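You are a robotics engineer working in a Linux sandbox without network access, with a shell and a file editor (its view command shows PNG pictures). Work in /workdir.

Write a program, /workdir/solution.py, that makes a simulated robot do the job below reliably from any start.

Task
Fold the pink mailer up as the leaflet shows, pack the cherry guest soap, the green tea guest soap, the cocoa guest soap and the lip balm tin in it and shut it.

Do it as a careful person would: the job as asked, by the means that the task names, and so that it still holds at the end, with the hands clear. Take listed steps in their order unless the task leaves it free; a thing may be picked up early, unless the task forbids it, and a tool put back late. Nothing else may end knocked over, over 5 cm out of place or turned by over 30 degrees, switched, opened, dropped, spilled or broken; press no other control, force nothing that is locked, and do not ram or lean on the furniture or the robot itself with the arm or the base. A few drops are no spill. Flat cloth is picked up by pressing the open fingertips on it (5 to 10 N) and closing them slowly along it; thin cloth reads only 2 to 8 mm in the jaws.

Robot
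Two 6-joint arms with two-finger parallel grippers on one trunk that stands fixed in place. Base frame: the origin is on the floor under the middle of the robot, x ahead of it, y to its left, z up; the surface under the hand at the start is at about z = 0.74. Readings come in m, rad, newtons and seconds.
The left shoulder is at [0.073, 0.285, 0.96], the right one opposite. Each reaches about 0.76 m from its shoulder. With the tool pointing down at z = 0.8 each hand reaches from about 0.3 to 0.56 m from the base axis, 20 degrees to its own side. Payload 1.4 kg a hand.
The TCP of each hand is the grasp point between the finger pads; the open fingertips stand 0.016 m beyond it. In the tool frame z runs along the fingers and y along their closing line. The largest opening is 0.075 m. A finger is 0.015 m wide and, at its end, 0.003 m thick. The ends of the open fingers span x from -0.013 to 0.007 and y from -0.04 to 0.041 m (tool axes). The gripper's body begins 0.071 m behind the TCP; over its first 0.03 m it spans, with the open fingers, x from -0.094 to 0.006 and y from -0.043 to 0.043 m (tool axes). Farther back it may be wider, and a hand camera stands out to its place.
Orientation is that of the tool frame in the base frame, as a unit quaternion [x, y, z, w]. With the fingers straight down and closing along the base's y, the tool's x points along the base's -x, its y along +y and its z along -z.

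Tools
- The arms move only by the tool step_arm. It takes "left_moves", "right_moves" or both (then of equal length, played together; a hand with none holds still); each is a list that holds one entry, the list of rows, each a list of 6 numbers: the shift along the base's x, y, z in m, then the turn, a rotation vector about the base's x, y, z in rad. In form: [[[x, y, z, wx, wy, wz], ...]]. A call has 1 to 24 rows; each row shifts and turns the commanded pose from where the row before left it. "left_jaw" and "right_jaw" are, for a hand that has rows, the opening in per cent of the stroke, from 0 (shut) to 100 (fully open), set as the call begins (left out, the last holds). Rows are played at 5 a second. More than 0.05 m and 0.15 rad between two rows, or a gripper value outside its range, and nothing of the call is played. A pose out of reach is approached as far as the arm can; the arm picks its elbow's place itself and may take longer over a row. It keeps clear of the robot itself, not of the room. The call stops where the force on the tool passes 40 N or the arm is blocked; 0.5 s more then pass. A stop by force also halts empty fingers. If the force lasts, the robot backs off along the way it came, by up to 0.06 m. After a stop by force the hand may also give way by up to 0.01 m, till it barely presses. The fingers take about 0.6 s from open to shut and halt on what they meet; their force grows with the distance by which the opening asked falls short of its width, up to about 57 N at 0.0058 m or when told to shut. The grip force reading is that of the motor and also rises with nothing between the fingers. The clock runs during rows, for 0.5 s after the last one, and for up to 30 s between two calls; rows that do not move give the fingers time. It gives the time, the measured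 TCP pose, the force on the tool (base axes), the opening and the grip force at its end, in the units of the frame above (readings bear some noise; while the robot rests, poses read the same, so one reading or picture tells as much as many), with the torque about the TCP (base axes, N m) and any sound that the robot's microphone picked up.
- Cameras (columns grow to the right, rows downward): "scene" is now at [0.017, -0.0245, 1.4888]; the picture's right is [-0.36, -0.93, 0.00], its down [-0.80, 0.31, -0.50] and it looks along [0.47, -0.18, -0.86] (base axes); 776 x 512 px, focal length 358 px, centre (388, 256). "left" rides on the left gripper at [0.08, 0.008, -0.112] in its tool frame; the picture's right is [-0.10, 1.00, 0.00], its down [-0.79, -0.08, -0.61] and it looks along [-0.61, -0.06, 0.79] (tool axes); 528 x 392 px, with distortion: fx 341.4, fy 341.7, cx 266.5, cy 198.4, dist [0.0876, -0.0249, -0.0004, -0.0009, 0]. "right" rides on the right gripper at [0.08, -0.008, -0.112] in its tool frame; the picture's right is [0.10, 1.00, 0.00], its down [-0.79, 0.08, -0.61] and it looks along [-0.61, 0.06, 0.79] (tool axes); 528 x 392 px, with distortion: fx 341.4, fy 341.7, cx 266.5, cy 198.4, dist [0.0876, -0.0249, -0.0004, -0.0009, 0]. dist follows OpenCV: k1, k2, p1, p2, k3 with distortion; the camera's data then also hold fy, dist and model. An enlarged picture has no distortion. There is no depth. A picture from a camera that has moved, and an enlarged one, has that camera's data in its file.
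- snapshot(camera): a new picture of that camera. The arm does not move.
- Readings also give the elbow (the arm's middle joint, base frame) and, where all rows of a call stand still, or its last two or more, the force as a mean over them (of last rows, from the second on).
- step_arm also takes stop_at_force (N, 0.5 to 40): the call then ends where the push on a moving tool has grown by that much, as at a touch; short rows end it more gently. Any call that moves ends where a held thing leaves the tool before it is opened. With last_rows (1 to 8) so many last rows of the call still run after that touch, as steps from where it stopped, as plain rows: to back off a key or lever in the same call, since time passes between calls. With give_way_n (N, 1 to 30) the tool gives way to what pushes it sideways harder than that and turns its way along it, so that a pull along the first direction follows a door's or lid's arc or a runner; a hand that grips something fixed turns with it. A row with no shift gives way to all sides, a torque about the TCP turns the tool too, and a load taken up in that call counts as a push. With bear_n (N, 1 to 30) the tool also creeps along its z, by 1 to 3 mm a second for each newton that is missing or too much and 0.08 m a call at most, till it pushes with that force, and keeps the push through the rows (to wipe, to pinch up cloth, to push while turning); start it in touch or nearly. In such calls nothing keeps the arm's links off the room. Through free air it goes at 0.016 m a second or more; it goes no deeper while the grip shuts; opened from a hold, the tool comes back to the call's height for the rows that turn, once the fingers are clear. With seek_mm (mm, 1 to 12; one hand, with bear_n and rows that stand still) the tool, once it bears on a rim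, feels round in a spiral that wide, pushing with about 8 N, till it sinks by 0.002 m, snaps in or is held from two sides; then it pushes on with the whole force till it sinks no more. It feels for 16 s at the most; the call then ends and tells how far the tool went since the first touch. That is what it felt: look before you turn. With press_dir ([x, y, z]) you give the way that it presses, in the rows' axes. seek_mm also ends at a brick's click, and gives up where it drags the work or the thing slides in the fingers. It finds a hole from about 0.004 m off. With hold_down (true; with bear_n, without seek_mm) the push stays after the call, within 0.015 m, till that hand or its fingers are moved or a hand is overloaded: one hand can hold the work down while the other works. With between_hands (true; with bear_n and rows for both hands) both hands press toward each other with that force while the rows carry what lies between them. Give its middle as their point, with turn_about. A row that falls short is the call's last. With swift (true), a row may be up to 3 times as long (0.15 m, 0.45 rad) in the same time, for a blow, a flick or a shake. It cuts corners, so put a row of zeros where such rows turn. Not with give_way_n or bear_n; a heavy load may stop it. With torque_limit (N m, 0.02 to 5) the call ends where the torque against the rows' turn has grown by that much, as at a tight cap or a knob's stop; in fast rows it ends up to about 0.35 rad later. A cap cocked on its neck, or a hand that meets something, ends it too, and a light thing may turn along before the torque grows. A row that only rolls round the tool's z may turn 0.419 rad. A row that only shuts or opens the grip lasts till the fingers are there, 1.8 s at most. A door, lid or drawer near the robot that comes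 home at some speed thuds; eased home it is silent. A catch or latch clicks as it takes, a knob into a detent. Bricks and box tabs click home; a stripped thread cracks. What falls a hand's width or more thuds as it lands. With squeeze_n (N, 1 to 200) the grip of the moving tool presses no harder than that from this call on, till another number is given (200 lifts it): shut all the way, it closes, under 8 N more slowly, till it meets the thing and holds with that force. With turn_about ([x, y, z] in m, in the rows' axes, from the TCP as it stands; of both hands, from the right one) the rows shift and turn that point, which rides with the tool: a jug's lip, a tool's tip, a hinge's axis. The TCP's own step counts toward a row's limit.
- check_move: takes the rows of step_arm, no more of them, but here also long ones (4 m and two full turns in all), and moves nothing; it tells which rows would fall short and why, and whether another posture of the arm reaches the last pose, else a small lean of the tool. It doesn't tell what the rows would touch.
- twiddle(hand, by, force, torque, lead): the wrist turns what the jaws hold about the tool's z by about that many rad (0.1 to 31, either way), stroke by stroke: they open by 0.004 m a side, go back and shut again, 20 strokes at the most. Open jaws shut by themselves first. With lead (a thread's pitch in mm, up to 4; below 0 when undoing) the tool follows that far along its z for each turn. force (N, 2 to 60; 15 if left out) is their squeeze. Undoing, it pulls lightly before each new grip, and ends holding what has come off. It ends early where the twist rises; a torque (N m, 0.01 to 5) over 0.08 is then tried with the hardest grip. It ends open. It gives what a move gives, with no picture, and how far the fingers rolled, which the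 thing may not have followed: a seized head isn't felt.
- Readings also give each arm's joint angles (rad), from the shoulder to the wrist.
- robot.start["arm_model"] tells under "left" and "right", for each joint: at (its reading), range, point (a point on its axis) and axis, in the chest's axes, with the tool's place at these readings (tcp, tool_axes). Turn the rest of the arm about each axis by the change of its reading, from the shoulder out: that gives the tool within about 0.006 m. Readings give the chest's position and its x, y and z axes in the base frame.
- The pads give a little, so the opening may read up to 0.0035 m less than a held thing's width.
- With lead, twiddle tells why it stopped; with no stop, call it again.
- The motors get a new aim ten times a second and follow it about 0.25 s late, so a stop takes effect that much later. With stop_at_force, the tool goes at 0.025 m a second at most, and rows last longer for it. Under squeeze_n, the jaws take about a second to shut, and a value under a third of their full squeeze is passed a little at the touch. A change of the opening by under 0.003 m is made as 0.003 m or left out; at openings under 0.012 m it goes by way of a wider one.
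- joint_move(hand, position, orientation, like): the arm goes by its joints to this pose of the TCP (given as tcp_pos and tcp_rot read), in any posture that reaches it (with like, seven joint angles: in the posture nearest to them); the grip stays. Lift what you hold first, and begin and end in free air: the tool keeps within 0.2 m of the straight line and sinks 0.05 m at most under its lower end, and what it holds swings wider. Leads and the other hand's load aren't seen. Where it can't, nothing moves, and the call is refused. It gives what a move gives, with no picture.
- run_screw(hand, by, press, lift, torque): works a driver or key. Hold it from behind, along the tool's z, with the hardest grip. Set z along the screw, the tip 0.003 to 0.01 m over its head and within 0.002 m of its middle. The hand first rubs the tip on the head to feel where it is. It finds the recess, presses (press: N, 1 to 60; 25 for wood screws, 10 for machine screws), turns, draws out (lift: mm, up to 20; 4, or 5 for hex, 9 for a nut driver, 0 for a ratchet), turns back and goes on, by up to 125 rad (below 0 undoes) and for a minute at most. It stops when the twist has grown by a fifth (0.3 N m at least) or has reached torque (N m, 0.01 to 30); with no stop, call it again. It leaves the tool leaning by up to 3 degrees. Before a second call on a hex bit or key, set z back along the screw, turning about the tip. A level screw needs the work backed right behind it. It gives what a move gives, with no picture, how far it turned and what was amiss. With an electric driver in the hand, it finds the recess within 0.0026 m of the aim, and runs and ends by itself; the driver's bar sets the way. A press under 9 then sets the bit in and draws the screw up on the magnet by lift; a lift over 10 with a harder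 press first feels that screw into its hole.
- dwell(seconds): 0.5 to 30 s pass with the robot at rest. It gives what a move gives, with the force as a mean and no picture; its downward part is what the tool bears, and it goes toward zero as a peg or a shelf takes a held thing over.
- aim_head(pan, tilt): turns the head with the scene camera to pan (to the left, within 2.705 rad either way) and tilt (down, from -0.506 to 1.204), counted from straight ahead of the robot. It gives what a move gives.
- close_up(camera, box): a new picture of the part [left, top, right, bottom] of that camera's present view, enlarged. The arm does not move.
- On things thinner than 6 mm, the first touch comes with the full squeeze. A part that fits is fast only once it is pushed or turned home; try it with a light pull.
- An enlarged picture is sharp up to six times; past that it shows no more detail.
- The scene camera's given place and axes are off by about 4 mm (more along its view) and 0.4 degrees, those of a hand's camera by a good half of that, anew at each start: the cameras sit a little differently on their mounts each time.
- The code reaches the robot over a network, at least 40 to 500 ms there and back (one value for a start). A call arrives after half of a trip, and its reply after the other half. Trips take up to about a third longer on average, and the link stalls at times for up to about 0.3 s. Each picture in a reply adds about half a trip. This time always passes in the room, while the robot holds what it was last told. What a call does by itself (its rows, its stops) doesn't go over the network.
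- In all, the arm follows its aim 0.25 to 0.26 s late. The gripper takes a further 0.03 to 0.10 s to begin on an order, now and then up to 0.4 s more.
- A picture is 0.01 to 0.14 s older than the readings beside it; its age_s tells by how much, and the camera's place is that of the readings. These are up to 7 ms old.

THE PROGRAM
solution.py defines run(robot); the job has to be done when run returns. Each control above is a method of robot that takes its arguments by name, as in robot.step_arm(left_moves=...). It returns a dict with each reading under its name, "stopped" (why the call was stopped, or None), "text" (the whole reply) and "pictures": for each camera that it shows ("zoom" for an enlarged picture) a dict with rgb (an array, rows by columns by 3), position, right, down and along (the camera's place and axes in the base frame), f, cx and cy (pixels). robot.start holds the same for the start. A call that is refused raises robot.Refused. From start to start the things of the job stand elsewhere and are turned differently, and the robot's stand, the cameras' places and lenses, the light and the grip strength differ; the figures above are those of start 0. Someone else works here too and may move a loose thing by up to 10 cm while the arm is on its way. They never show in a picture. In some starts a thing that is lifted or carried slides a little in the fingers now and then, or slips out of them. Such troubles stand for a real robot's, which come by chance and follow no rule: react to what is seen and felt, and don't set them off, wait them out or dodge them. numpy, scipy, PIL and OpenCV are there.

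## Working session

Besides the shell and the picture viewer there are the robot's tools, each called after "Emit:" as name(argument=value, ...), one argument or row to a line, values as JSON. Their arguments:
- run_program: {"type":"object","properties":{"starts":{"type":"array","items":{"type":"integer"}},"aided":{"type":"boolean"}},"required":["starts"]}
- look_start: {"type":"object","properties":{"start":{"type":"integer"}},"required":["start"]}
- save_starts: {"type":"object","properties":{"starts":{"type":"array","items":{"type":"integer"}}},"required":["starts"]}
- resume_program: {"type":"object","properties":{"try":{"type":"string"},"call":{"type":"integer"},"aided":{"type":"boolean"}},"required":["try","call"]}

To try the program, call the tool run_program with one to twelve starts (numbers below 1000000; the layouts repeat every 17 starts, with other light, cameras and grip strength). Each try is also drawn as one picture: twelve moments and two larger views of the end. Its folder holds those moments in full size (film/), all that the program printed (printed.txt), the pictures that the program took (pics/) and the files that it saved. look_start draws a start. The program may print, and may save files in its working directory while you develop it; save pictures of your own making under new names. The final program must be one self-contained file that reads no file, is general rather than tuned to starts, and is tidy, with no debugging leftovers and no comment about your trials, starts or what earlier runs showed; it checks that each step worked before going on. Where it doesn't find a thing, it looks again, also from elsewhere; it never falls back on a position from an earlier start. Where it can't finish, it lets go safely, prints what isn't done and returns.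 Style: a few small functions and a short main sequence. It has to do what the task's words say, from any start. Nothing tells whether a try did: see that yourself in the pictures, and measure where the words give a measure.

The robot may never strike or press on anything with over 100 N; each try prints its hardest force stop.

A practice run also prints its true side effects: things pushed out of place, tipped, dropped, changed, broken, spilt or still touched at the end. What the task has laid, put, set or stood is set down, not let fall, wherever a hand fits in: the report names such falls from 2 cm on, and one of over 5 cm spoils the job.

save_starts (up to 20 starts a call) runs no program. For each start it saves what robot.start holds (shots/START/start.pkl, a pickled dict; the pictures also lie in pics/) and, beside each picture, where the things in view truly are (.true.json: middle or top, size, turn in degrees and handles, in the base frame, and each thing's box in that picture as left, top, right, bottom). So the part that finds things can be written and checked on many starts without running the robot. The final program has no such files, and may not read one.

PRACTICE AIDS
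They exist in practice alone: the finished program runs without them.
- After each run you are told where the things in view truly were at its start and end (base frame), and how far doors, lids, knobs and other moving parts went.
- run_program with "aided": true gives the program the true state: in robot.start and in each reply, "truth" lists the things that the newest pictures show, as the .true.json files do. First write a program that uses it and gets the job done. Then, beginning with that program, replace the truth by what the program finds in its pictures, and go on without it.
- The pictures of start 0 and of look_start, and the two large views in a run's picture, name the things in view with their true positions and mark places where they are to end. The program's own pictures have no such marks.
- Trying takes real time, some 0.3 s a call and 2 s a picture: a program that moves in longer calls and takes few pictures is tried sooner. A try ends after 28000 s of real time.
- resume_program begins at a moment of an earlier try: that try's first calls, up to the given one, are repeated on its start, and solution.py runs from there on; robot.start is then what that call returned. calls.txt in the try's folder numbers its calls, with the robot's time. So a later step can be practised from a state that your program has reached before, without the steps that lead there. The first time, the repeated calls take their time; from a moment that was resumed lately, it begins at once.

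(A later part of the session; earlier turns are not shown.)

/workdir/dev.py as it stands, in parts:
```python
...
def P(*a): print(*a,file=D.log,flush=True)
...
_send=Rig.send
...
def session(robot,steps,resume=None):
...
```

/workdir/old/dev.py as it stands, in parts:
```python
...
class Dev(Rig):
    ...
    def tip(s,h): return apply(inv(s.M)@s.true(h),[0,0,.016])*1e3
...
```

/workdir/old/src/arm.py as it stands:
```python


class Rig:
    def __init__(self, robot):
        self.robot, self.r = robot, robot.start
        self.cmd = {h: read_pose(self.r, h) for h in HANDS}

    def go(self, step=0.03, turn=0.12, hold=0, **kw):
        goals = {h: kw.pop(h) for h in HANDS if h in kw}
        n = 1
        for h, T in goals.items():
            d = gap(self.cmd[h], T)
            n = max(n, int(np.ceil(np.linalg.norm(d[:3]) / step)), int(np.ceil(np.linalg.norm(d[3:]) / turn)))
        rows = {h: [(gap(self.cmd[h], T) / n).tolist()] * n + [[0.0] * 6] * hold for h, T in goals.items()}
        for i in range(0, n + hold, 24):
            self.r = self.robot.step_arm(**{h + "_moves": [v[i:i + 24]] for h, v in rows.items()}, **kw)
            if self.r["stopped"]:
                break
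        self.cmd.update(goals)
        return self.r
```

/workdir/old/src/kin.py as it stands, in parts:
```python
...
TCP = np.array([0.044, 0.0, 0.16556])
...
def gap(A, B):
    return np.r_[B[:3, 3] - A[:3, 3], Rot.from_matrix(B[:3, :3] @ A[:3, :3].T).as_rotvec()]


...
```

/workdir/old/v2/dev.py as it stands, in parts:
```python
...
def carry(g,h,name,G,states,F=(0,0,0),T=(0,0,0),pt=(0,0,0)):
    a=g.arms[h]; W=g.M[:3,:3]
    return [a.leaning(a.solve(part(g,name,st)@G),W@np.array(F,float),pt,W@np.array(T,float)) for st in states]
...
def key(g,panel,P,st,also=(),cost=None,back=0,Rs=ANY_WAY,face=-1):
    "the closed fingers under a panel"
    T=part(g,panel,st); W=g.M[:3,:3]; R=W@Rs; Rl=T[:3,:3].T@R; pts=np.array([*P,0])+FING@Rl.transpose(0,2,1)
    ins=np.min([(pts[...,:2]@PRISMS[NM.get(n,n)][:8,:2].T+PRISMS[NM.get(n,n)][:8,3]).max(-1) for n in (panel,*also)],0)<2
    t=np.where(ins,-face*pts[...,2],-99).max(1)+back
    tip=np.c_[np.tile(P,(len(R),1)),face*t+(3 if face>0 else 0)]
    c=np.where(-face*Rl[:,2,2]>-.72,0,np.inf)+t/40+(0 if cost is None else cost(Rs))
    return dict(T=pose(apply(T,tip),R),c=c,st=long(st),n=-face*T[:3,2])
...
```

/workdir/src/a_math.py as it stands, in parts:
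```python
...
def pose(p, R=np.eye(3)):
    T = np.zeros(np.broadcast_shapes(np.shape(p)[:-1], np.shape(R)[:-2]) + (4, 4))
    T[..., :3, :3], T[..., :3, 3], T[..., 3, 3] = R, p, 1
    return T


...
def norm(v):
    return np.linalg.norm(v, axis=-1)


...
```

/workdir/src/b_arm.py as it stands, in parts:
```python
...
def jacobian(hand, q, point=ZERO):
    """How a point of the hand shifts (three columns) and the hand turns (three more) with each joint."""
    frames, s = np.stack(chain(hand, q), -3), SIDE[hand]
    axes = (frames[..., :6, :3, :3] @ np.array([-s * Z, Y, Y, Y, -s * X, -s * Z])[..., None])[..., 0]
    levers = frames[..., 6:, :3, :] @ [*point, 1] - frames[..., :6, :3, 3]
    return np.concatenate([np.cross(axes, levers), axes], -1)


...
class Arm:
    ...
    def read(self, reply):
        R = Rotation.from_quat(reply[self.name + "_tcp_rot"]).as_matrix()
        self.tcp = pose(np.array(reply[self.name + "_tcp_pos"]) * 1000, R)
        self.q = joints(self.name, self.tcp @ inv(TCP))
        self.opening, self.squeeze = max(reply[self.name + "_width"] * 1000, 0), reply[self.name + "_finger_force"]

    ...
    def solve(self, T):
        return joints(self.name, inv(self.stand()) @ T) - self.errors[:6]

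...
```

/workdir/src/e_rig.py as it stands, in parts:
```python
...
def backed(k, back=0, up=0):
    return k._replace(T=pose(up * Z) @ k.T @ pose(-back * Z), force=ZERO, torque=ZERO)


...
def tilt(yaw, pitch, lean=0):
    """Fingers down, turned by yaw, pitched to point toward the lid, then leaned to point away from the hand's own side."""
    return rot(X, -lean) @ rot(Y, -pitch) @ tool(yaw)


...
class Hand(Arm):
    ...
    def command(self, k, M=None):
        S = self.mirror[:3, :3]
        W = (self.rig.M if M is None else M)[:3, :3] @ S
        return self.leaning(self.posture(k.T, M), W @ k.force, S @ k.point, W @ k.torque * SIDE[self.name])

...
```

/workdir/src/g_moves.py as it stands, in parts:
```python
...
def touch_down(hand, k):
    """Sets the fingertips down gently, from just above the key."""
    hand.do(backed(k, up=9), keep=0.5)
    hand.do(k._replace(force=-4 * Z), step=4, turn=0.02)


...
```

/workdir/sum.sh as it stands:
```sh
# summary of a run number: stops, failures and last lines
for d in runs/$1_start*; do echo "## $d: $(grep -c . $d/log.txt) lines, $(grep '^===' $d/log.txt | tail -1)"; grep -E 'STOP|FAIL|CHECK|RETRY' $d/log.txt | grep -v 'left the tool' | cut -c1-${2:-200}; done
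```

Emit:
run_program(
  starts=[0,1,2,10],
  aided=true,
)

```text
start 0: the program ran to its end; ended at 129 s after 91 calls; force stops 0; side effects: mailer front is still touched; picture: runs/133_start0/film.png
truly, at the start (base frame, m): pink mailer middle [0.461, -0.183, 0.741], turned -96.0 degrees; cherry guest soap middle [0.39, 0.135, 0.757], turned -88.0 degrees; pink mailer inside top [0.465, -0.183, 0.743], turned -96.0 degrees; green tea guest soap middle [0.489, 0.139, 0.757], turned -88.0 degrees; cocoa guest soap middle [0.352, -0.506, 0.757], turned -110.0 degrees; lip balm tin middle [0.446, -0.54, 0.757], turned -110.0 degrees; pink mailer right front ear middle [0.354, -0.301, 0.741], turned to -0.0 degrees (shut 90.0, open 0.0); pink mailer left front ear middle [0.38, -0.045, 0.741], turned to -0.0 degrees (shut 90.0, open 0.0); pink mailer right wall top middle [0.444, -0.352, 0.741], turned to 0.0 degrees (shut 90.0, open 0.0); pink mailer right outer wall middle [0.448, -0.317, 0.741], turned to 0.0 degrees (shut 90.0, open 0.0); pink mailer right inner wall middle [0.441, -0.386, 0.741], turned to 0.0 degrees (shut 90.0, open 0.0); pink mailer front wall middle [0.366, -0.173, 0.741], turned to 0.0 degrees (shut 90.0, open 0.0); order board middle [0.439, 0.137, 0.744], turned -88.0 degrees; pink mailer left wall top middle [0.478, -0.014, 0.741], turned to 0.0 degrees (shut 90.0, open 0.0); pink mailer left inner wall middle [0.481, 0.021, 0.741], turned to 0.0 degrees (shut 90.0, open 0.0); sample board middle [0.399, -0.523, 0.744], turned -110.0 degrees
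truly, at the end (base frame, m): pink mailer middle [0.435, -0.163, 0.745], turned -117.0 degrees; cherry guest soap middle [0.39, 0.135, 0.757], turned -88.0 degrees; pink mailer inside top [0.439, -0.165, 0.746], turned -117.0 degrees; green tea guest soap middle [0.489, 0.139, 0.757], turned -88.0 degrees; cocoa guest soap middle [0.352, -0.506, 0.757], turned -110.0 degrees; lip balm tin middle [0.446, -0.54, 0.757], turned -110.0 degrees; pink mailer front wall middle [0.358, -0.124, 0.771], turned to 41.1 degrees (shut 90.0, open 0.0); pink mailer left front ear middle [0.417, -0.01, 0.77], turned to 0.0 degrees (shut 90.0, open 0.0); pink mailer left outer wall middle [0.496, -0.043, 0.746], turned to 0.6 degrees (shut 90.0, open 0.0); pink mailer left wall top middle [0.512, -0.011, 0.746], turned to 0.0 degrees (shut 90.0, open 0.0); pink mailer right front ear middle [0.301, -0.239, 0.77], turned to 0.0 degrees (shut 90.0, open 0.0); pink mailer left inner wall middle [0.527, 0.019, 0.746], turned to -0.0 degrees (shut 90.0, open 0.0); pink mailer back wall middle [0.517, -0.205, 0.755], turned to 29.0 degrees (shut 90.0, open 0.0); pink mailer left back ear middle [0.574, -0.089, 0.755], turned to 0.1 degrees (shut 90.0, open 0.0); pink mailer right outer wall middle [0.374, -0.283, 0.745], turned to 0.4 degrees (shut 90.0, open 0.0); pink mailer right inner wall middle [0.343, -0.345, 0.746], turned to -0.0 degrees (shut 90.0, open 0.0)
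truly, parts that move: pink mailer right front ear turns from 90 (shut) to 0 (open) degrees: -0 at the start, -0 to -0 on the way, 0 at the end; pink mailer left front ear turns from 90 (shut) to 0 (open) degrees: -0 at the start, -0 to -0 on the way, 0 at the end; pink mailer right wall top turns from 90 (shut) to 0 (open) degrees: 0 at the start, 0 to 0 on the way, 0 at the end; pink mailer right outer wall turns from 90 (shut) to 0 (open) degrees: 0 at the start, 0 to 0.4 on the way, 0.4 at the end; pink mailer right inner wall turns from 90 (shut) to 0 (open) degrees: 0 at the start, 0 to 0 on the way, -0 at the end; pink mailer front wall turns from 90 (shut) to 0 (open) degrees: 0 at the start, 0 to 47.5 on the way, 41.1 at the end; pink mailer left wall top turns from 90 (shut) to 0 (open) degrees: 0 at the start, 0 to 0 on the way, 0 at the end; pink mailer left inner wall turns from 90 (shut) to 0 (open) degrees: 0 at the start, 0 to 0 on the way, -0 at the end

start 1: the program ran to its end; ended at 106 s after 73 calls; force stops 0; side effects: mailer front is still touched; picture: runs/133_start1/film.png
truly, at the start (base frame, m): pink mailer middle [0.461, 0.047, 0.741], turned -68.0 degrees; cherry guest soap middle [0.43, 0.373, 0.757], turned -103.0 degrees; pink mailer inside top [0.465, 0.048, 0.743], turned -68.0 degrees; green tea guest soap middle [0.527, 0.349, 0.757], turned -103.0 degrees; cocoa guest soap middle [0.421, -0.3, 0.757], turned -90.0 degrees; lip balm tin middle [0.521, -0.3, 0.757], turned -90.0 degrees; pink mailer left inner wall middle [0.384, 0.236, 0.741], turned to 0.0 degrees (shut 90.0, open 0.0); pink mailer left wall top middle [0.397, 0.204, 0.741], turned to 0.0 degrees (shut 90.0, open 0.0); pink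 mailer left outer wall middle [0.41, 0.172, 0.741], turned to 0.0 degrees (shut 90.0, open 0.0); pink mailer front wall middle [0.373, 0.011, 0.741], turned to 0.0 degrees (shut 90.0, open 0.0); pink mailer right front ear middle [0.422, -0.108, 0.741], turned to -0.0 degrees (shut 90.0, open 0.0); pink mailer left front ear middle [0.325, 0.131, 0.741], turned to -0.0 degrees (shut 90.0, open 0.0); pink mailer left back ear middle [0.5, 0.201, 0.741], turned to 0.0 degrees (shut 90.0, open 0.0); order board middle [0.479, 0.361, 0.744], turned -103.0 degrees; pink mailer right outer wall middle [0.512, -0.078, 0.741], turned to 0.0 degrees (shut 90.0, open 0.0); pink mailer right wall top middle [0.525, -0.111, 0.741], turned to 0.0 degrees (shut 90.0, open 0.0)
truly, at the end (base frame, m): pink mailer middle [0.469, 0.051, 0.745], turned -68.0 degrees; cherry guest soap middle [0.43, 0.373, 0.757], turned -103.0 degrees; pink mailer inside top [0.473, 0.053, 0.747], turned -68.0 degrees; green tea guest soap middle [0.527, 0.349, 0.757], turned -103.0 degrees; cocoa guest soap middle [0.421, -0.3, 0.757], turned -90.0 degrees; lip balm tin middle [0.521, -0.3, 0.757], turned -90.0 degrees; pink mailer front wall middle [0.389, 0.019, 0.771], turned to 41.2 degrees (shut 90.0, open 0.0); pink mailer right front ear middle [0.439, -0.1, 0.771], turned to 0.0 degrees (shut 90.0, open 0.0); pink mailer right outer wall middle [0.52, -0.074, 0.746], turned to 0.4 degrees (shut 90.0, open 0.0); pink mailer right wall top middle [0.534, -0.106, 0.746], turned to -0.0 degrees (shut 90.0, open 0.0); pink mailer left front ear middle [0.341, 0.138, 0.771], turned to 0.0 degrees (shut 90.0, open 0.0); pink mailer right inner wall middle [0.547, -0.138, 0.746], turned to -0.0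 degrees (shut 90.0, open 0.0); pink mailer back wall middle [0.557, 0.087, 0.747], turned to 14.3 degrees (shut 90.0, open 0.0); pink mailer left outer wall middle [0.418, 0.176, 0.746], turned to 0.2 degrees (shut 90.0, open 0.0); pink mailer right back ear middle [0.605, -0.032, 0.747], turned to 0.0 degrees (shut 90.0, open 0.0); pink mailer left wall top middle [0.405, 0.208, 0.746], turned to -0.0 degrees (shut 90.0, open 0.0)
truly, parts that move: pink mailer left inner wall turns from 90 (shut) to 0 (open) degrees: 0 at the start, 0 to 0 on the way, 0 at the end; pink mailer left wall top turns from 90 (shut) to 0 (open) degrees: 0 at the start, 0 to 0 on the way, -0 at the end; pink mailer left outer wall turns from 90 (shut) to 0 (open) degrees: 0 at the start, 0 to 0.2 on the way, 0.2 at the end; pink mailer front wall turns from 90 (shut) to 0 (open) degrees: 0 at the start, 0 to 44.6 on the way, 41.2 at the end; pink mailer right front ear turns from 90 (shut) to 0 (open) degrees: -0 at the start, -0 to -0 on the way, 0 at the end; pink mailer left front ear turns from 90 (shut) to 0 (open) degrees: -0 at the start, -0 to -0 on the way, 0 at the end; pink mailer left back ear turns from 90 (shut) to 0 (open) degrees: 0 at the start, 0 to 0 on the way, 0 at the end; pink mailer right outer wall turns from 90 (shut) to 0 (open) degrees: 0 at the start, 0 to 0.4 on the way, 0.4 at the end

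start 2: the program ran to its end; ended at 154 s after 102 calls; force stops 0; side effects: mailer back is still touched; picture: runs/133_start2/film.png
truly, at the start (base frame, m): pink mailer middle [0.305, -0.045, 0.741], turned -108.0 degrees; cherry guest soap middle [0.33, 0.339, 0.757], turned -121.0 degrees; pink mailer inside top [0.308, -0.046, 0.743], turned -108.0 degrees; green tea guest soap middle [0.415, 0.287, 0.757], turned -121.0 degrees; cocoa guest soap middle [0.363, -0.349, 0.757], turned 130.0 degrees; lip balm tin middle [0.287, -0.413, 0.757], turned 130.0 degrees; pink mailer left wall top middle [0.356, 0.117, 0.741], turned to 0.0 degrees (shut 90.0, open 0.0); pink mailer left outer wall middle [0.345, 0.084, 0.741], turned to 0.0 degrees (shut 90.0, open 0.0); pink mailer left inner wall middle [0.366, 0.15, 0.741], turned to 0.0 degrees (shut 90.0, open 0.0); pink mailer left front ear middle [0.254, 0.107, 0.741], turned to -0.0 degrees (shut 90.0, open 0.0); pink mailer right outer wall middle [0.264, -0.173, 0.741], turned to 0.0 degrees (shut 90.0, open 0.0); pink mailer left back ear middle [0.433, 0.049, 0.741], turned to 0.0 degrees (shut 90.0, open 0.0); pink mailer right wall top middle [0.253, -0.206, 0.741], turned to 0.0 degrees (shut 90.0, open 0.0); pink mailer right back ear middle [0.355, -0.196, 0.741], turned to 0.0 degrees (shut 90.0, open 0.0); pink mailer right inner wall middle [0.243, -0.239, 0.741], turned to 0.0 degrees (shut 90.0, open 0.0); pink mailer front wall middle [0.214, -0.016, 0.741], turned to 0.0 degrees (shut 90.0, open 0.0)
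truly, at the end (base frame, m): pink mailer middle [0.381, -0.065, 0.742], turned -121.0 degrees; cherry guest soap middle [0.33, 0.339, 0.757], turned -121.0 degrees; pink mailer inside top [0.385, -0.067, 0.743], turned -121.0 degrees; green tea guest soap middle [0.415, 0.287, 0.757], turned -121.0 degrees; cocoa guest soap middle [0.363, -0.349, 0.757], turned 130.0 degrees; pink mailer back wall middle [0.463, -0.114, 0.741], turned to 0.0 degrees (shut 90.0, open 0.0); pink mailer lid middle [0.543, -0.163, 0.741], turned to 0.0 degrees (shut 90.0, open 0.0); pink mailer left back ear middle [0.529, -0.004, 0.742], turned to 0.0 degrees (shut 90.0, open 0.0); pink mailer left lid wing middle [0.604, -0.065, 0.742], turned to 0.0 degrees (shut 90.0, open 0.0); pink mailer right back ear middle [0.395, -0.224, 0.742], turned to 0.0 degrees (shut 90.0, open 0.0); pink mailer front wall middle [0.3, -0.015, 0.742], turned to -0.0 degrees (shut 90.0, open 0.0); pink mailer left outer wall middle [0.452, 0.051, 0.742], turned to 0.0 degrees (shut 90.0, open 0.0); pink mailer right lid wing middle [0.484, -0.263, 0.742], turned to 0.0 degrees (shut 90.0, open 0.0); pink mailer left front ear middle [0.368, 0.094, 0.742], turned to 0.0 degrees (shut 90.0, open 0.0); pink mailer left wall top middle [0.47, 0.08, 0.742], turned to 0.1 degrees (shut 90.0, open 0.0); pink mailer tuck flap middle [0.62, -0.21, 0.742], turned to -0.0 degrees (shut 90.0, open 0.0)
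truly, parts that move: pink mailer left wall top turns from 90 (shut) to 0 (open) degrees: 0 at the start, 0 to 0.1 on the way, 0.1 at the end; pink mailer left outer wall turns from 90 (shut) to 0 (open) degrees: 0 at the start, 0 to 0 on the way, 0 at the end; pink mailer left inner wall turns from 90 (shut) to 0 (open) degrees: 0 at the start, 0 to 0 on the way, 0 at the end; pink mailer left front ear turns from 90 (shut) to 0 (open) degrees: -0 at the start, -0 to -0 on the way, 0 at the end; pink mailer right outer wall turns from 90 (shut) to 0 (open) degrees: 0 at the start, 0 to 0 on the way, -0 at the end; pink mailer left back ear turns from 90 (shut) to 0 (open) degrees: 0 at the start, 0 to 0 on the way, 0 at the end; pink mailer right wall top turns from 90 (shut) to 0 (open) degrees: 0 at the start, 0 to 0 on the way, 0 at the end; pink mailer right back ear turns from 90 (shut) to 0 (open) degrees: 0 at the start, 0 to 0 on the way, 0 at the end

start 10: the program ran to its end; ended at 250 s after 171 calls; force stops 0; side effects: mailer right back ear is still touched; mailer right front ear is still touched; picture: runs/133_start10/film.png
truly, at the start (base frame, m): pink mailer middle [0.471, -0.1, 0.741], turned -114.0 degrees; cherry guest soap middle [0.455, 0.191, 0.757], turned -63.0 degrees; pink mailer inside top [0.475, -0.101, 0.743], turned -114.0 degrees; green tea guest soap middle [0.544, 0.237, 0.757], turned -63.0 degrees; cocoa guest soap middle [0.421, -0.45, 0.757], turned -90.0 degrees; lip balm tin middle [0.521, -0.45, 0.757], turned -90.0 degrees; pink mailer right front ear middle [0.333, -0.18, 0.741], turned to -0.0 degrees (shut 90.0, open 0.0); pink mailer right outer wall middle [0.417, -0.223, 0.741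], turned to 0.0 degrees (shut 90.0, open 0.0); pink mailer right wall top middle [0.403, -0.255, 0.741], turned to 0.0 degrees (shut 90.0, open 0.0); pink mailer right inner wall middle [0.39, -0.287, 0.741], turned to 0.0 degrees (shut 90.0, open 0.0); pink mailer front wall middle [0.384, -0.062, 0.741], turned to 0.0 degrees (shut 90.0, open 0.0); pink mailer right back ear middle [0.506, -0.255, 0.741], turned to 0.0 degrees (shut 90.0, open 0.0); pink mailer left front ear middle [0.436, 0.056, 0.741], turned to -0.0 degrees (shut 90.0, open 0.0); pink mailer back wall middle [0.559, -0.138, 0.741], turned to -0.0 degrees (shut 90.0, open 0.0); pink mailer right lid wing middle [0.6, -0.282, 0.741], turned to 0.0 degrees (shut 90.0, open 0.0); pink mailer left outer wall middle [0.525, 0.024, 0.741], turned to 0.0 degrees (shut 90.0, open 0.0)
truly, at the end (base frame, m): pink mailer middle [0.371, -0.198, 0.768], turned -61.0 degrees; cherry guest soap middle [0.455, 0.191, 0.757], turned -63.0 degrees; pink mailer inside top [0.375, -0.196, 0.77], turned -61.0 degrees; green tea guest soap middle [0.544, 0.237, 0.757], turned -63.0 degrees; cocoa guest soap middle [0.421, -0.451, 0.757], turned -89.0 degrees; lip balm tin middle [0.521, -0.45, 0.757], turned -90.0 degrees; pink mailer right back ear middle [0.45, -0.268, 0.781], turned to 100.0 degrees (shut 90.0, open 0.0); pink mailer right outer wall middle [0.436, -0.314, 0.748], turned to 15.5 degrees (shut 90.0, open 0.0); pink mailer right wall top middle [0.453, -0.344, 0.75], turned to 1.2 degrees (shut 90.0, open 0.0); pink mailer right front ear middle [0.371, -0.312, 0.783], turned to 102.2 degrees (shut 90.0, open 0.0); pink mailer left inner wall middle [0.274, -0.024, 0.812], turned to 0.9 degrees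 (shut 90.0, open 0.0); pink mailer back wall middle [0.43, -0.174, 0.803], turned to 88.2 degrees (shut 90.0, open 0.0); pink mailer right lid wing middle [0.485, -0.295, 0.871], turned to 0.9 degrees (shut 90.0, open 0.0); pink mailer right inner wall middle [0.469, -0.375, 0.753], turned to 0.8 degrees (shut 90.0, open 0.0); pink mailer left wall top middle [0.29, -0.053, 0.804], turned to 0.8 degrees (shut 90.0, open 0.0); pink mailer lid middle [0.43, -0.196, 0.894], turned to 6.1 degrees (shut 90.0, open 0.0)
truly, parts that move: pink mailer right front ear turns from 90 (shut) to 0 (open) degrees: -0 at the start, -1.3 to 154.6 on the way, 102.2 at the end; pink mailer right outer wall turns from 90 (shut) to 0 (open) degrees: 0 at the start, 0 to 27.8 on the way, 15.5 at the end; pink mailer right wall top turns from 90 (shut) to 0 (open) degrees: 0 at the start, 0 to 7.8 on the way, 1.2 at the end; pink mailer right inner wall turns from 90 (shut) to 0 (open) degrees: 0 at the start, 0 to 0.8 on the way, 0.8 at the end; pink mailer front wall turns from 90 (shut) to 0 (open) degrees: 0 at the start, 0 to 89.1 on the way, 66.6 at the end; pink mailer right back ear turns from 90 (shut) to 0 (open) degrees: 0 at the start, -6.8 to 149.7 on the way, 100 at the end; pink mailer left front ear turns from 90 (shut) to 0 (open) degrees: -0 at the start, -0.1 to 164.5 on the way, 93.8 at the end; pink mailer back wall turns from 90 (shut) to 0 (open) degrees: -0 at the start, -0 to 138.8 on the way, 88.2 at the end
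```

```bash
cd /workdir; bash sum.sh 133
```

```text
## runs/133_start0: 47 lines, === 91 FAILED t=129 real=179
   STOPPED l q[53 40 124 -33 -5 -69] aim[53 42 126 -20 -8 -67] ["left joints allow a turn about the tool's z of", 'stopped in row 3 (left hand)']
91 hold_box/press_down l[-74 39 29]P[0 0 0]w2.3/57 F=41 M[435 -163 -27 3] STOP stopped in row 3 (left hand): the arm was blocked; the commanded pose is now the measured one
FAILED Trouble('stopped in row 3 (left hand): the arm was blocked; the commanded pose is now the measured one')  fold_box raise_back_wall hold_box press_down bear go play require
=== 91 FAILED t=129 real=179
## runs/133_start1: 31 lines, === 73 FAILED t=106 real=141
   STOPPED r q[38 33 137 -35 -13 -77] aim[38 36 139 -23 -14 -75] ["right joints allow a turn about the tool's z of", 'stopped in row 2 (right hand)']
73 hold_box/press_down r[-77 37 30]P[0 0 0]w2.3/54 F=41 B=14 M[469 51 22 4] STOP stopped in row 2 (right hand): the arm was blocked; the commanded pose is now the measured one
FAILED Trouble('stopped in row 2 (right hand): the arm was blocked; the commanded pose is now the measured one')  fold_box raise_back_wall hold_box press_down bear go play require
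=== 73 FAILED t=106 real=141
## runs/133_start10: 107 lines, === 171 FAILED t=250 real=526
   STOPPED l q[26 21 159 -50 -27 66] aim[36 32 151 -54 -20 73] r q[-7 30 145 -44 -29 -8] aim[-7 33 145 -40 -28 -8] ['left hand out of reach, approached as far as the arm can', "left joints allow a tur
   CHECK left hand would fall short: row 1 (row 1: the arm would meet the robot's body; short by 0.059 m and 0.035 rad; no clear posture reaches the last pose from here; it does with the tool turned b
171 fold_side/raise_flap l[-1 246 57]P[0 0 0]  STOP left hand out of reach, approached as far as the arm can
FAILED Trouble('left hand out of reach, approached as far as the arm can')  fold_box fold_side raise_flap do go play require
=== 171 FAILED t=250 real=526
## runs/133_start2: 49 lines, === 102 FAILED t=154 real=181
FAILED Trouble('the left hand does not hold the front panel')  fold_box take_front_wall note_grip require
=== 102 FAILED t=154 real=181
```

```bash
cd /workdir && tail -12 runs/133_start1/log.txt | cut -c1-200; tail -22 runs/133_start2/log.txt | cut -c1-200;  tail -42 runs/133_start10/log.txt | cut -c1-200
cat > solution.py <<'EOF'
exec(open('/workdir/dev.py').read())
def steps(rig):
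    h=rig.hands['right']; rig.M=pose([412,-109,740]); h.go(jaw=0,rest=2)
    for pitch,kind,inc in ((50,'lag',.01),(50,'lag',.05),(50,'lag',.11),(50,'pos',3),(50,'pos',15),(20,'lag',.02),(50,'hold',.05)):
        k=key((0,20,3),tilt(0,pitch)); h.go(h.command(backed(k,up=25))); touch_down(h,k); q=h.q; T0=h.tip()
        d=jacobian(h.name,q)@np.r_[-Z,ZERO]/STIFFNESS; d=d/abs(d).max()
        n=min(24,int(.4/inc)) if kind!='pos' else min(24,100//inc)
        path=[q+d*(0.1*(inc<.03)+inc*i) for i in range(1,n+1)] if kind!='pos' else [h.solve(pose(-Z*inc*i)@T0) for i in range(1,n+1)]
        if kind=='hold':
            for i,p in enumerate(path):
                r=_send(rig,{h:[p,p]})
                if r: break
                P('   ok',i+1,np.degrees(h.aim-h.q),norm(gap(h.tip(),h.tip(h.aim))[:3]))
        else:
            r=_send(rig,{h:path}); i=int(r.split('row ')[1].split()[0])-1 if r else n-1
        g=gap(T0@TCP,h.tip(path[i])@TCP); P(pitch,kind,inc,r and r[:60],'lag',np.degrees(path[i]-q),'pos',norm(g[:3]).round(),'rot',norm(g[3:]).round(3))
        h.go(h.q)
def run(robot): session(robot, steps)
EOF
```

```text
=== 67 break_back_crease right t=92 real=113
68 fold_box/break_back_crease r[9 38 150]P[2 0 -0]w2.3/53 F=1 B=68 M[499 62 22 69]
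69 break_back_crease/withdraw l[102 11 56]P[0 -0 1] 
71 fold_box/break_back_crease r[-69 37 73]P[3 -2 -7]w2.3/53 F=28 B=23 M[471 51 22 22]
72 fold_box/break_back_crease r[-82 37 26]P[-1 -0 -5]w2.3/53 F=45 B=5 M[466 49 22 2]
=== 72 raise_back_wall left t=104 real=137
=== 72 hold_box right t=104 real=137
   place l [467 53 23] -> [467 53 23] 0.2 [21 237 40 99] [28 71 41 99] rim 49
   STOPPED r q[38 33 137 -35 -13 -77] aim[38 36 139 -23 -14 -75] ["right joints allow a turn about the tool's z of", 'stopped in row 2 (right hand)']
73 hold_box/press_down r[-77 37 30]P[0 0 0]w2.3/54 F=41 B=14 M[469 51 22 4] STOP stopped in row 2 (right hand): the arm was blocked; the commanded pose is now the measured one
FAILED Trouble('stopped in row 2 (right hand): the arm was blocked; the commanded pose is now the measured one')  fold_box raise_back_wall hold_box press_down bear go play require
=== 73 FAILED t=106 real=141
79 lay_out/drag l[82 117 5]P[1 -1 -2] r[42 131 3]P[1 1 -5]  M[381 -65 -31 0]
80 drag/withdraw l[47 124 34]P[-1 0 3] 
81 drag/withdraw r[35 128 38]P[1 0 3] 
84 track  403/0.70 moved [2 -1 1] err [ 1.2  0.3 -0.8]  
   place l [383 -59 -31] -> [383 -59 -31] 0.5 [20 33 21 99] [40 134 28 99] rim 37
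   place r [383 -59 -31] -> [383 1 11] 14.7 [11 11 21 99] [35 188 5 99] rim 15
=== 84 take_front_wall left t=122 real=140
   choose r take_front_wall/pin_back_wall 0.1 30>-120 [41 229 29 25 69]
89 track  345/0.66 moved [-1 1 0] err [ 0.7  0.9 -0.8]  
90 pin_back_wall/touch_down r[101 -33 16]P[-0 -0 0] 
91 pin_back_wall/touch_down r[98 -30 5]P[0 -1 -4] 
92 take_front_wall/pin_back_wall r[98 -29 4]P[-0 -0 -14] 
95 track  303/0.80 moved [0 -0 0] err [ 0.7  0.8 -0.8]  
96 fold_box/take_front_wall l[-104 61 15]P[1 1 -2] 
97 fold_box/take_front_wall l[-107 63 4]P[1 0 -2] 
98 fold_box/take_front_wall l[-44 51 23]P[2 1 -2] 
99 fold_box/take_front_wall l[-25 50 56]P[-8 2 8] 
100 fold_box/take_front_wall l[-42 46 119]P[-2 1 2] 
101 fold_box/take_front_wall l[-25 40 134]P[1 -1 -2]w25.2/0 
102 fold_box/take_front_wall l[-34 39 125]P[1 -1 -1] 
FAILED Trouble('the left hand does not hold the front panel')  fold_box take_front_wall note_grip require
=== 102 FAILED t=154 real=181
120 prop_walls/withdraw l[-67 39 33]P[-0 -0 -1]w2.2/54 
121 prop_walls/withdraw l[-66 39 33]P[-0 -0 -1]w30.1/0 
122 prop_walls/withdraw l[-65 58 81]P[-0 0 -0]w30.1/0 
125 track  312/0.87 moved [0 -0 -0] err [ 0.4 -0.1 -0.8] B65(65) 
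   sweep l 80>-80 80>-80 80>-100 70>-80 [13 233 62 6 99]
130 track  377/0.92 moved [-0 -0 -0] err [ 0.3 -0.5 -0.9]  
131 prop_walls/stand_lid l[85 94 141]P[-2 0 -1] B=83 lw=2
133 track  341/0.83 moved [-1 0 -0] err [ 0.8 -0.2 -1. ] B83(83) 
134 prop_walls/stand_lid l[72 94 148]P[-1 -1 -1] B=88
136 track  338/0.86 moved [-0 0 -0] err [ 0.6 -0.1 -1.2] B88(88) 
137 fold_box/prop_walls r[38 101 16]P[-1 -0 -7]w2.2/54 rbe=89 L=3
138 fold_box/prop_walls l[111 105 144]P[1 0 0] L=1
139 prop_walls/withdraw l[108 149 156]P[-1 1 -0] 
143 track  427/0.91 moved [0 -2 -1] err [-1.3 -1.5 -0.8] B89(88) 
144 keep_hold/press_down r[38 99 15]P[-0 -0 -9]w2.2/54 
=== 144 hold_box right t=210 real=411
   place l [404 -137 1] -> [404 -137 1] 2.1 [39 82 26 99] [25 93 10 99] rim 45
145 hold_box/press_down r[38 99 15]P[-0 -0 -9]w2.2/54 
148 track  427/0.91 moved [-0 -0 -0] err [-1.3 -1.6 -0.8]  
=== 148 fold_ear left t=212 real=420
   sweep l 40>-80 40>-80 40>-60 50>-60 50>-60 50>-60 60>-80 [28 66 24 10 95]
151 track  362/0.96 moved [1 1 0] err [ 0.1 -0.9 -0.7]  
152 fold_ear/push_round l[-46 64 21]P[-1 0 0] lfe=164
153 fold_ear/push_round l[-46 64 21]P[-1 0 0] 
154 fold_ear/push_round l[-41 147 79]P[-1 2 1] lfe=94
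=== 154 fold_ear left t=225 real=451
   sweep l 50>-100 50>-100 50>-100 60>-100 40>-80 40>-80 40>-60 [30 165 21 11 55]
159 track  329/0.81 moved [0 -0 -0] err [ 0.5 -1.3  0.1]  
160 fold_ear/push_round l[54 90 34]P[7 -9 -13] rfe=113 rbe=110 lbe=25 lw=70 M[383 -185 16 0]
   LAG 0.17
161 fold_ear/push_round l[67 91 38]P[3 -5 -5] lw=74 M[385 -190 14 0]
162 fold_ear/push_round l[30 153 66]P[0 2 2] L=6 lw=42 M[382 -186 16 0]
=== 162 raise_flap left t=244 real=507
163 arrive/travel l[-14 248 55]P[0 2 1] F=67 M[381 -184 17 0]
165 track  18/0.04 156/0.45 moved [-25 -43 17] err [ 2.9  0.4 -0.2] rfe90(114) ro1(6) F86(67) rbe90(111) lbe85(25) lw-0(42) 
168 track  150/0.39 150/0.39 moved [-3 -0 0] err [-0.3  0.1  0. ] rfe90(114) ro1(7) F86(67) rbe90(111) lbe84(25) lw-0(42) 
169 fold_side/raise_flap r[44 99 25]P[-5 0 -0]w2.2/54 rfe=102 ro=15 rbe=100 M[371 -198 29 13]
   STOPPED l q[26 21 159 -50 -27 66] aim[36 32 151 -54 -20 73] r q[-7 30 145 -44 -29 -8] aim[-7 33 145 -40 -28 -8] ['left hand out of reach, approached as far as the arm can', "left joints allow a tur
   CHECK left hand would fall short: row 1 (row 1: the arm would meet the robot's body; short by 0.059 m and 0.035 rad; no clear posture reaches the last pose from here; it does with the tool turned b
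171 fold_side/raise_flap l[-1 246 57]P[0 0 0]  STOP left hand out of reach, approached as far as the arm can
FAILED Trouble('left hand out of reach, approached as far as the arm can')  fold_box fold_side raise_flap do go play require
=== 171 FAILED t=250 real=526
```

Emit:
run_program(
  starts=[14],
  aided=true,
)

```text
start 14: the program ran to its end; ended at 28 s after 15 calls; force stops 0; side effects: mailer is still touched; picture: runs/134_start14/film.png
truly, at the start (base frame, m): pink mailer middle [0.412, -0.109, 0.741], turned -109.0 degrees; cherry guest soap middle [0.509, 0.232, 0.757], turned 64.0 degrees; pink mailer inside top [0.416, -0.11, 0.743], turned -109.0 degrees; green tea guest soap middle [0.419, 0.276, 0.757], turned 64.0 degrees; cocoa guest soap middle [0.371, -0.4, 0.757], turned -90.0 degrees; lip balm tin middle [0.471, -0.4, 0.757], turned -90.0 degrees; pink mailer right outer wall middle [0.367, -0.236, 0.741], turned to 0.0 degrees (shut 90.0, open 0.0); pink mailer right wall top middle [0.356, -0.269, 0.741], turned to 0.0 degrees (shut 90.0, open 0.0); pink mailer right inner wall middle [0.344, -0.302, 0.741], turned to 0.0 degrees (shut 90.0, open 0.0); pink mailer right back ear middle [0.458, -0.261, 0.741], turned to 0.0 degrees (shut 90.0, open 0.0); pink mailer right front ear middle [0.28, -0.199, 0.741], turned to -0.0 degrees (shut 90.0, open 0.0); sample board middle [0.421, -0.4, 0.744], turned -90.0 degrees; pink mailer back wall middle [0.502, -0.14, 0.741], turned to -0.0 degrees (shut 90.0, open 0.0); pink mailer front wall middle [0.322, -0.077, 0.741], turned to 0.0 degrees (shut 90.0, open 0.0); pink mailer right lid wing middle [0.554, -0.281, 0.741], turned to 0.0 degrees (shut 90.0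, open 0.0); pink mailer left front ear middle [0.365, 0.044, 0.741], turned to -0.0 degrees (shut 90.0, open 0.0)
truly, at the end (base frame, m): pink mailer middle [0.412, -0.109, 0.741], turned -109.0 degrees; pink mailer inside top [0.416, -0.11, 0.743], turned -109.0 degrees; green tea guest soap middle [0.419, 0.276, 0.757], turned 64.0 degrees; cocoa guest soap middle [0.371, -0.4, 0.757], turned -90.0 degrees; lip balm tin middle [0.471, -0.4, 0.757], turned -90.0 degrees; pink mailer front wall middle [0.322, -0.077, 0.742], turned to 0.0 degrees (shut 90.0, open 0.0); pink mailer right outer wall middle [0.367, -0.236, 0.741], turned to 0.0 degrees (shut 90.0, open 0.0); pink mailer back wall middle [0.502, -0.14, 0.741], turned to -0.0 degrees (shut 90.0, open 0.0); pink mailer right front ear middle [0.28, -0.199, 0.742], turned to 0.0 degrees (shut 90.0, open 0.0); pink mailer right wall top middle [0.356, -0.269, 0.741], turned to -0.0 degrees (shut 90.0, open 0.0); pink mailer right back ear middle [0.458, -0.261, 0.741], turned to 0.0 degrees (shut 90.0, open 0.0); pink mailer left outer wall middle [0.456, 0.019, 0.741], turned to -0.0 degrees (shut 90.0, open 0.0); pink mailer left front ear middle [0.365, 0.044, 0.742], turned to -0.0 degrees (shut 90.0, open 0.0); pink mailer right inner wall middle [0.344, -0.302, 0.741], turned to -0.0 degrees (shut 90.0, open 0.0); pink mailer left back ear middle [0.543, -0.019, 0.741], turned to 0.0 degrees (shut 90.0, open 0.0); pink mailer left wall top middle [0.468, 0.051, 0.741], turned to -0.0 degrees (shut 90.0, open 0.0)
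truly, parts that move: pink mailer right outer wall turns from 90 (shut) to 0 (open) degrees: 0 at the start, 0 to 0 on the way, 0 at the end; pink mailer right wall top turns from 90 (shut) to 0 (open) degrees: 0 at the start, 0 to 0 on the way, -0 at the end; pink mailer right inner wall turns from 90 (shut) to 0 (open) degrees: 0 at the start, 0 to 0 on the way, -0 at the end; pink mailer right back ear turns from 90 (shut) to 0 (open) degrees: 0 at the start, 0 to 0 on the way, 0 at the end; pink mailer right front ear turns from 90 (shut) to 0 (open) degrees: -0 at the start, -0 to -0 on the way, 0 at the end; pink mailer back wall turns from 90 (shut) to 0 (open) degrees: -0 at the start, -0 to -0 on the way, -0 at the end; pink mailer front wall turns from 90 (shut) to 0 (open) degrees: 0 at the start, 0 to 0 on the way, 0 at the end; pink mailer right lid wing turns from 90 (shut) to 0 (open) degrees: 0 at the start, 0 to 0 on the way, 0 at the end
```

```bash
cd /workdir && grep -E 'lag|ok|FAIL' runs/134_start14/log.txt
```

```text
50 lag 0.01 stopped in row 24 (right hand): the arm was blocked (hand on lag [ 0.   6.5  3.9 19.5 -6.7  0.1] pos 153.0 rot 0.533
50 lag 0.05 stopped in row 8 (right hand): the arm was blocked (hand on  lag [ 0.   7.6  4.7 22.9 -7.8  0.1] pos 179.0 rot 0.627
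FAILED Trouble('a move was refused: row 2 steps farther than a row can; nothing moved')  send
=== 15 FAILED t=27 real=39
```

```bash
cd /workdir && tail -8 runs/134_start14/calls.txt | cut -c1-400; tail -2 runs/133_start1/calls.txt | cut -c1-600; grep -h "blocked" runs/*/calls.txt | cut -c1-260 | tail -12
```

```text
7 15.7 s step_arm
8 16.6 s step_arm
9 19.2 s step_arm
10 21.9 s step_arm
11 22.7 s step_arm
12 23.8 s step_arm
13 24.6 s step_arm
14 27.4 s step_arm
72 103.7 s step_arm
73 105.5 s step_arm
```

```bash
cd /workdir && cat > solution.py <<'EOF'
exec(open('/workdir/dev.py').read())
def steps(rig):
    h=rig.hands['right']; rig.M=pose([412,-109,740]); h.go(jaw=0,rest=2)
    for pitch,inc,n,rest in ((50,.06,3,0),(50,.06,4,0),(50,.06,5,0),(50,.06,3,4),(50,.06,4,4),(50,.02,11,4),(50,.02,14,4),(50,.09,2,0),(50,.09,2,3),(20,.03,6,0),(20,.03,8,0)):
        k=key((0,20,3),tilt(0,pitch)); h.go(h.command(backed(k,up=15))); h.do(k._replace(force=-2*Z),step=6); q=h.q; T0=h.tip()
        d=jacobian(h.name,q)@np.r_[-Z,ZERO]/STIFFNESS; d=d/abs(d).max()
        path=[q+d*inc*i for i in range(1,n+1)]; path+=path[-1:]*rest
        try: r=_send(rig,{h:path})
        except Trouble: P('lag refused'); continue
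        g=gap(T0@TCP,h.tip(path[-1])@TCP); P(pitch,inc,n,rest,r and r[:110],'lag',np.degrees(path[-1]-q),'pos',norm(g[:3]).round(),'rot',norm(g[3:]).round(3),'now',np.degrees(h.q-q))
        h.go(h.q)
def run(robot): session(robot, steps)
EOF
```

```text
(no output)
```

Emit:
run_program(
  starts=[14],
  aided=true,
)

```text
start 14: the program ran to its end; ended at 71 s after 45 calls; force stops 1, the hardest at 41 N; side effects: mailer is still touched; picture: runs/135_start14/film.png
truly, at the start (base frame, m): pink mailer middle [0.412, -0.109, 0.741], turned -109.0 degrees; cherry guest soap middle [0.509, 0.232, 0.757], turned 64.0 degrees; pink mailer inside top [0.416, -0.11, 0.743], turned -109.0 degrees; green tea guest soap middle [0.419, 0.276, 0.757], turned 64.0 degrees; cocoa guest soap middle [0.371, -0.4, 0.757], turned -90.0 degrees; lip balm tin middle [0.471, -0.4, 0.757], turned -90.0 degrees; pink mailer right outer wall middle [0.367, -0.236, 0.741], turned to 0.0 degrees (shut 90.0, open 0.0); pink mailer right wall top middle [0.356, -0.269, 0.741], turned to 0.0 degrees (shut 90.0, open 0.0); pink mailer right inner wall middle [0.344, -0.302, 0.741], turned to 0.0 degrees (shut 90.0, open 0.0); pink mailer right back ear middle [0.458, -0.261, 0.741], turned to 0.0 degrees (shut 90.0, open 0.0); pink mailer right front ear middle [0.28, -0.199, 0.741], turned to -0.0 degrees (shut 90.0, open 0.0); sample board middle [0.421, -0.4, 0.744], turned -90.0 degrees; pink mailer back wall middle [0.502, -0.14, 0.741], turned to -0.0 degrees (shut 90.0, open 0.0); pink mailer front wall middle [0.322, -0.077, 0.741], turned to 0.0 degrees (shut 90.0, open 0.0); pink mailer right lid wing middle [0.554, -0.281, 0.741], turned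 to 0.0 degrees (shut 90.0, open 0.0); pink mailer left front ear middle [0.365, 0.044, 0.741], turned to -0.0 degrees (shut 90.0, open 0.0)
truly, at the end (base frame, m): pink mailer middle [0.413, -0.11, 0.741], turned -109.0 degrees; cherry guest soap middle [0.509, 0.232, 0.757], turned 64.0 degrees; pink mailer inside top [0.417, -0.111, 0.743], turned -109.0 degrees; green tea guest soap middle [0.419, 0.276, 0.757], turned 64.0 degrees; cocoa guest soap middle [0.371, -0.4, 0.757], turned -90.0 degrees; lip balm tin middle [0.471, -0.4, 0.757], turned -90.0 degrees; pink mailer front wall middle [0.323, -0.078, 0.742], turned to 0.0 degrees (shut 90.0, open 0.0); pink mailer back wall middle [0.503, -0.141, 0.742], turned to 0.0 degrees (shut 90.0, open 0.0); pink mailer right outer wall middle [0.368, -0.237, 0.742], turned to 0.0 degrees (shut 90.0, open 0.0); pink mailer right front ear middle [0.281, -0.2, 0.742], turned to 0.0 degrees (shut 90.0, open 0.0); pink mailer right back ear middle [0.459, -0.262, 0.742], turned to 0.0 degrees (shut 90.0, open 0.0); pink mailer right wall top middle [0.357, -0.27, 0.742], turned to -0.0 degrees (shut 90.0, open 0.0); pink mailer left outer wall middle [0.457, 0.018, 0.742], turned to 0.0 degrees (shut 90.0, open 0.0); pink mailer left front ear middle [0.366, 0.043, 0.742], turned to 0.0 degrees (shut 90.0, open 0.0); pink mailer left back ear middle [0.544, -0.019, 0.742], turned to 0.0 degrees (shut 90.0, open 0.0); pink mailer right inner wall middle [0.345, -0.302, 0.742], turned to -0.0 degrees (shut 90.0, open 0.0)
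truly, parts that move: pink mailer right outer wall turns from 90 (shut) to 0 (open) degrees: 0 at the start, 0 to 0 on the way, 0 at the end; pink mailer right wall top turns from 90 (shut) to 0 (open) degrees: 0 at the start, 0 to 0 on the way, -0 at the end; pink mailer right inner wall turns from 90 (shut) to 0 (open) degrees: 0 at the start, 0 to 0 on the way, -0 at the end; pink mailer right back ear turns from 90 (shut) to 0 (open) degrees: 0 at the start, 0 to 0 on the way, 0 at the end; pink mailer right front ear turns from 90 (shut) to 0 (open) degrees: -0 at the start, -0 to -0 on the way, 0 at the end; pink mailer back wall turns from 90 (shut) to 0 (open) degrees: -0 at the start, -0 to -0 on the way, 0 at the end; pink mailer front wall turns from 90 (shut) to 0 (open) degrees: 0 at the start, 0 to 0 on the way, 0 at the end; pink mailer right lid wing turns from 90 (shut) to 0 (open) degrees: 0 at the start, 0 to 0 on the way, 0 at the end
```

```bash
cd /workdir && grep -E 'lag|ok|FAIL' runs/135_start14/log.txt
```

```text
50 0.06 3 0 None lag [ 0.   3.4  2.1 10.3 -3.5  0.1] pos 82.0 rot 0.282 now [ 0.   0.1  0.4  0.3 -0.1 -0.2]
50 0.06 4 0 None lag [ 0.   4.6  2.8 13.8 -4.9  0.1] pos 109.0 rot 0.378 now [ 0.2  0.2 -0.3  1.3 -0.3  0.2]
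50 0.06 5 0 None lag [ 0.   5.7  3.5 17.2 -6.1  0.1] pos 136.0 rot 0.472 now [ 0.   0.8 -0.4  1.  -0.3 -0.1]
50 0.06 3 4 None lag [ 0.   3.4  2.1 10.3 -3.5  0.1] pos 82.0 rot 0.283 now [-0.1  0.2  0.4  0.8 -0.5 -0.2]
50 0.06 4 4 None lag [ 0.   4.5  2.8 13.8 -4.8  0.1] pos 108.0 rot 0.376 now [ 0.1  0.1  0.5  1.  -0.5  0.1]
50 0.02 11 4 None lag [ 0.   4.2  2.5 12.6 -4.5  0.1] pos 100.0 rot 0.346 now [-0.   0.1  0.3  0.7 -0.4 -0.1]
50 0.02 14 4 None lag [ 0.   5.4  3.3 16.  -5.8  0.1] pos 127.0 rot 0.441 now [-0.1  0.   0.2  1.6 -0.3  0.1]
50 0.09 2 0 None lag [ 0.   3.4  2.1 10.3 -3.6  0.1] pos 82.0 rot 0.282 now [-0.1  0.1  0.1  1.1 -0.3 -0. ]
50 0.09 2 3 None lag [ 0.   3.4  2.1 10.3 -3.6  0.1] pos 82.0 rot 0.283 now [-0.1  0.1  0.1  1.5 -0.6 -0. ]
20 0.03 6 0 None lag [ 0.  10.3  6.1  8.2 -2.1  0.1] pos 141.0 rot 0.43 now [-0.1  1.   0.7  0.9  0.  -0.1]
20 0.03 8 0 stopped in row 8 (right hand): the force on the tool passed its limit at 41 N (the readings are from after the lag [ 0.  13.8  8.2 11.3 -2.7  0.1] pos 185.0 rot 0.581 now [-0.1  0.3  0.5 -0.1  0.2 -0.1]
```

```bash
cd /workdir && cat > solution.py <<'EOF'
exec(open('/workdir/dev.py').read())
def steps(rig):
    h=rig.hands['right']
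    def t(F,**kw):
        try: h.do(carry(h,-F*Z),**kw)
        except Trouble as e: P(rig.reply['text'][:900])
        P('     ',F,kw,'lag',np.degrees(h.aim-h.q),rig.reply['right_force'],rig.reply['right_moment'])
    t(12); t(4); t(12,step=8,turn=.03); t(4); t(8); t(12); t(4); t(12,rest=3); t(4)
def run(robot): session(robot, steps, resume=('133_start1',72))
EOF
```

```text
(no output)
```

Emit:
resume_program(
  try="133_start1",
  call=72,
  aided=true,
)

```text
start 1: the program ran to its end; ended at 114 s after 9 calls; force stops 0; side effects: mailer front is still touched; picture: runs/136_start1/film.png
truly, at the start (base frame, m): pink mailer middle [0.461, 0.047, 0.741], turned -68.0 degrees; cherry guest soap middle [0.43, 0.373, 0.757], turned -103.0 degrees; pink mailer inside top [0.465, 0.048, 0.743], turned -68.0 degrees; green tea guest soap middle [0.527, 0.349, 0.757], turned -103.0 degrees; cocoa guest soap middle [0.421, -0.3, 0.757], turned -90.0 degrees; lip balm tin middle [0.521, -0.3, 0.757], turned -90.0 degrees; pink mailer left inner wall middle [0.384, 0.236, 0.741], turned to 0.0 degrees (shut 90.0, open 0.0); pink mailer left wall top middle [0.397, 0.204, 0.741], turned to 0.0 degrees (shut 90.0, open 0.0); pink mailer left outer wall middle [0.41, 0.172, 0.741], turned to 0.0 degrees (shut 90.0, open 0.0); pink mailer front wall middle [0.373, 0.011, 0.741], turned to 0.0 degrees (shut 90.0, open 0.0); pink mailer right front ear middle [0.422, -0.108, 0.741], turned to -0.0 degrees (shut 90.0, open 0.0); pink mailer left front ear middle [0.325, 0.131, 0.741], turned to -0.0 degrees (shut 90.0, open 0.0); pink mailer left back ear middle [0.5, 0.201, 0.741], turned to 0.0 degrees (shut 90.0, open 0.0); order board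 middle [0.479, 0.361, 0.744], turned -103.0 degrees; pink mailer right outer wall middle [0.512, -0.078, 0.741], turned to 0.0 degrees (shut 90.0, open 0.0); pink mailer right wall top middle [0.525, -0.111, 0.741], turned to 0.0 degrees (shut 90.0, open 0.0)
truly, at the end (base frame, m): pink mailer middle [0.464, 0.048, 0.741], turned -68.0 degrees; cherry guest soap middle [0.43, 0.373, 0.757], turned -103.0 degrees; pink mailer inside top [0.468, 0.05, 0.743], turned -68.0 degrees; green tea guest soap middle [0.527, 0.349, 0.757], turned -103.0 degrees; cocoa guest soap middle [0.421, -0.3, 0.757], turned -90.0 degrees; lip balm tin middle [0.521, -0.3, 0.757], turned -90.0 degrees; pink mailer front wall middle [0.385, 0.016, 0.764], turned to 47.1 degrees (shut 90.0, open 0.0); pink mailer right front ear middle [0.433, -0.103, 0.764], turned to 0.0 degrees (shut 90.0, open 0.0); pink mailer right outer wall middle [0.514, -0.077, 0.742], turned to 0.4 degrees (shut 90.0, open 0.0); pink mailer right wall top middle [0.527, -0.109, 0.742], turned to -0.0 degrees (shut 90.0, open 0.0); pink mailer left front ear middle [0.337, 0.136, 0.764], turned to 0.0 degrees (shut 90.0, open 0.0); pink mailer right inner wall middle [0.54, -0.141, 0.742], turned to -0.0 degrees (shut 90.0, open 0.0); pink mailer back wall middle [0.552, 0.083, 0.749], turned to 14.5 degrees (shut 90.0, open 0.0); pink mailer left outer wall middle [0.414, 0.173, 0.742], turned to 0.2 degrees (shut 90.0, open 0.0); pink mailer right back ear middle [0.598, -0.036, 0.749], turned to 0.0 degrees (shut 90.0, open 0.0); pink mailer left wall top middle [0.401, 0.206, 0.742], turned to -0.0 degrees (shut 90.0, open 0.0)
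truly, parts that move: pink mailer left inner wall turns from 90 (shut) to 0 (open) degrees: 0 at the start, 0 to 0 on the way, 0 at the end; pink mailer left wall top turns from 90 (shut) to 0 (open) degrees: 0 at the start, 0 to 0 on the way, -0 at the end; pink mailer left outer wall turns from 90 (shut) to 0 (open) degrees: 0 at the start, 0 to 0.2 on the way, 0.2 at the end; pink mailer front wall turns from 90 (shut) to 0 (open) degrees: 0 at the start, 0 to 47.1 on the way, 47.1 at the end; pink mailer right front ear turns from 90 (shut) to 0 (open) degrees: -0 at the start, -0 to -0 on the way, 0 at the end; pink mailer left front ear turns from 90 (shut) to 0 (open) degrees: -0 at the start, -0 to -0 on the way, 0 at the end; pink mailer left back ear turns from 90 (shut) to 0 (open) degrees: 0 at the start, 0 to 0 on the way, 0 at the end; pink mailer right outer wall turns from 90 (shut) to 0 (open) degrees: 0 at the start, 0 to 0.4 on the way, 0.4 at the end
```

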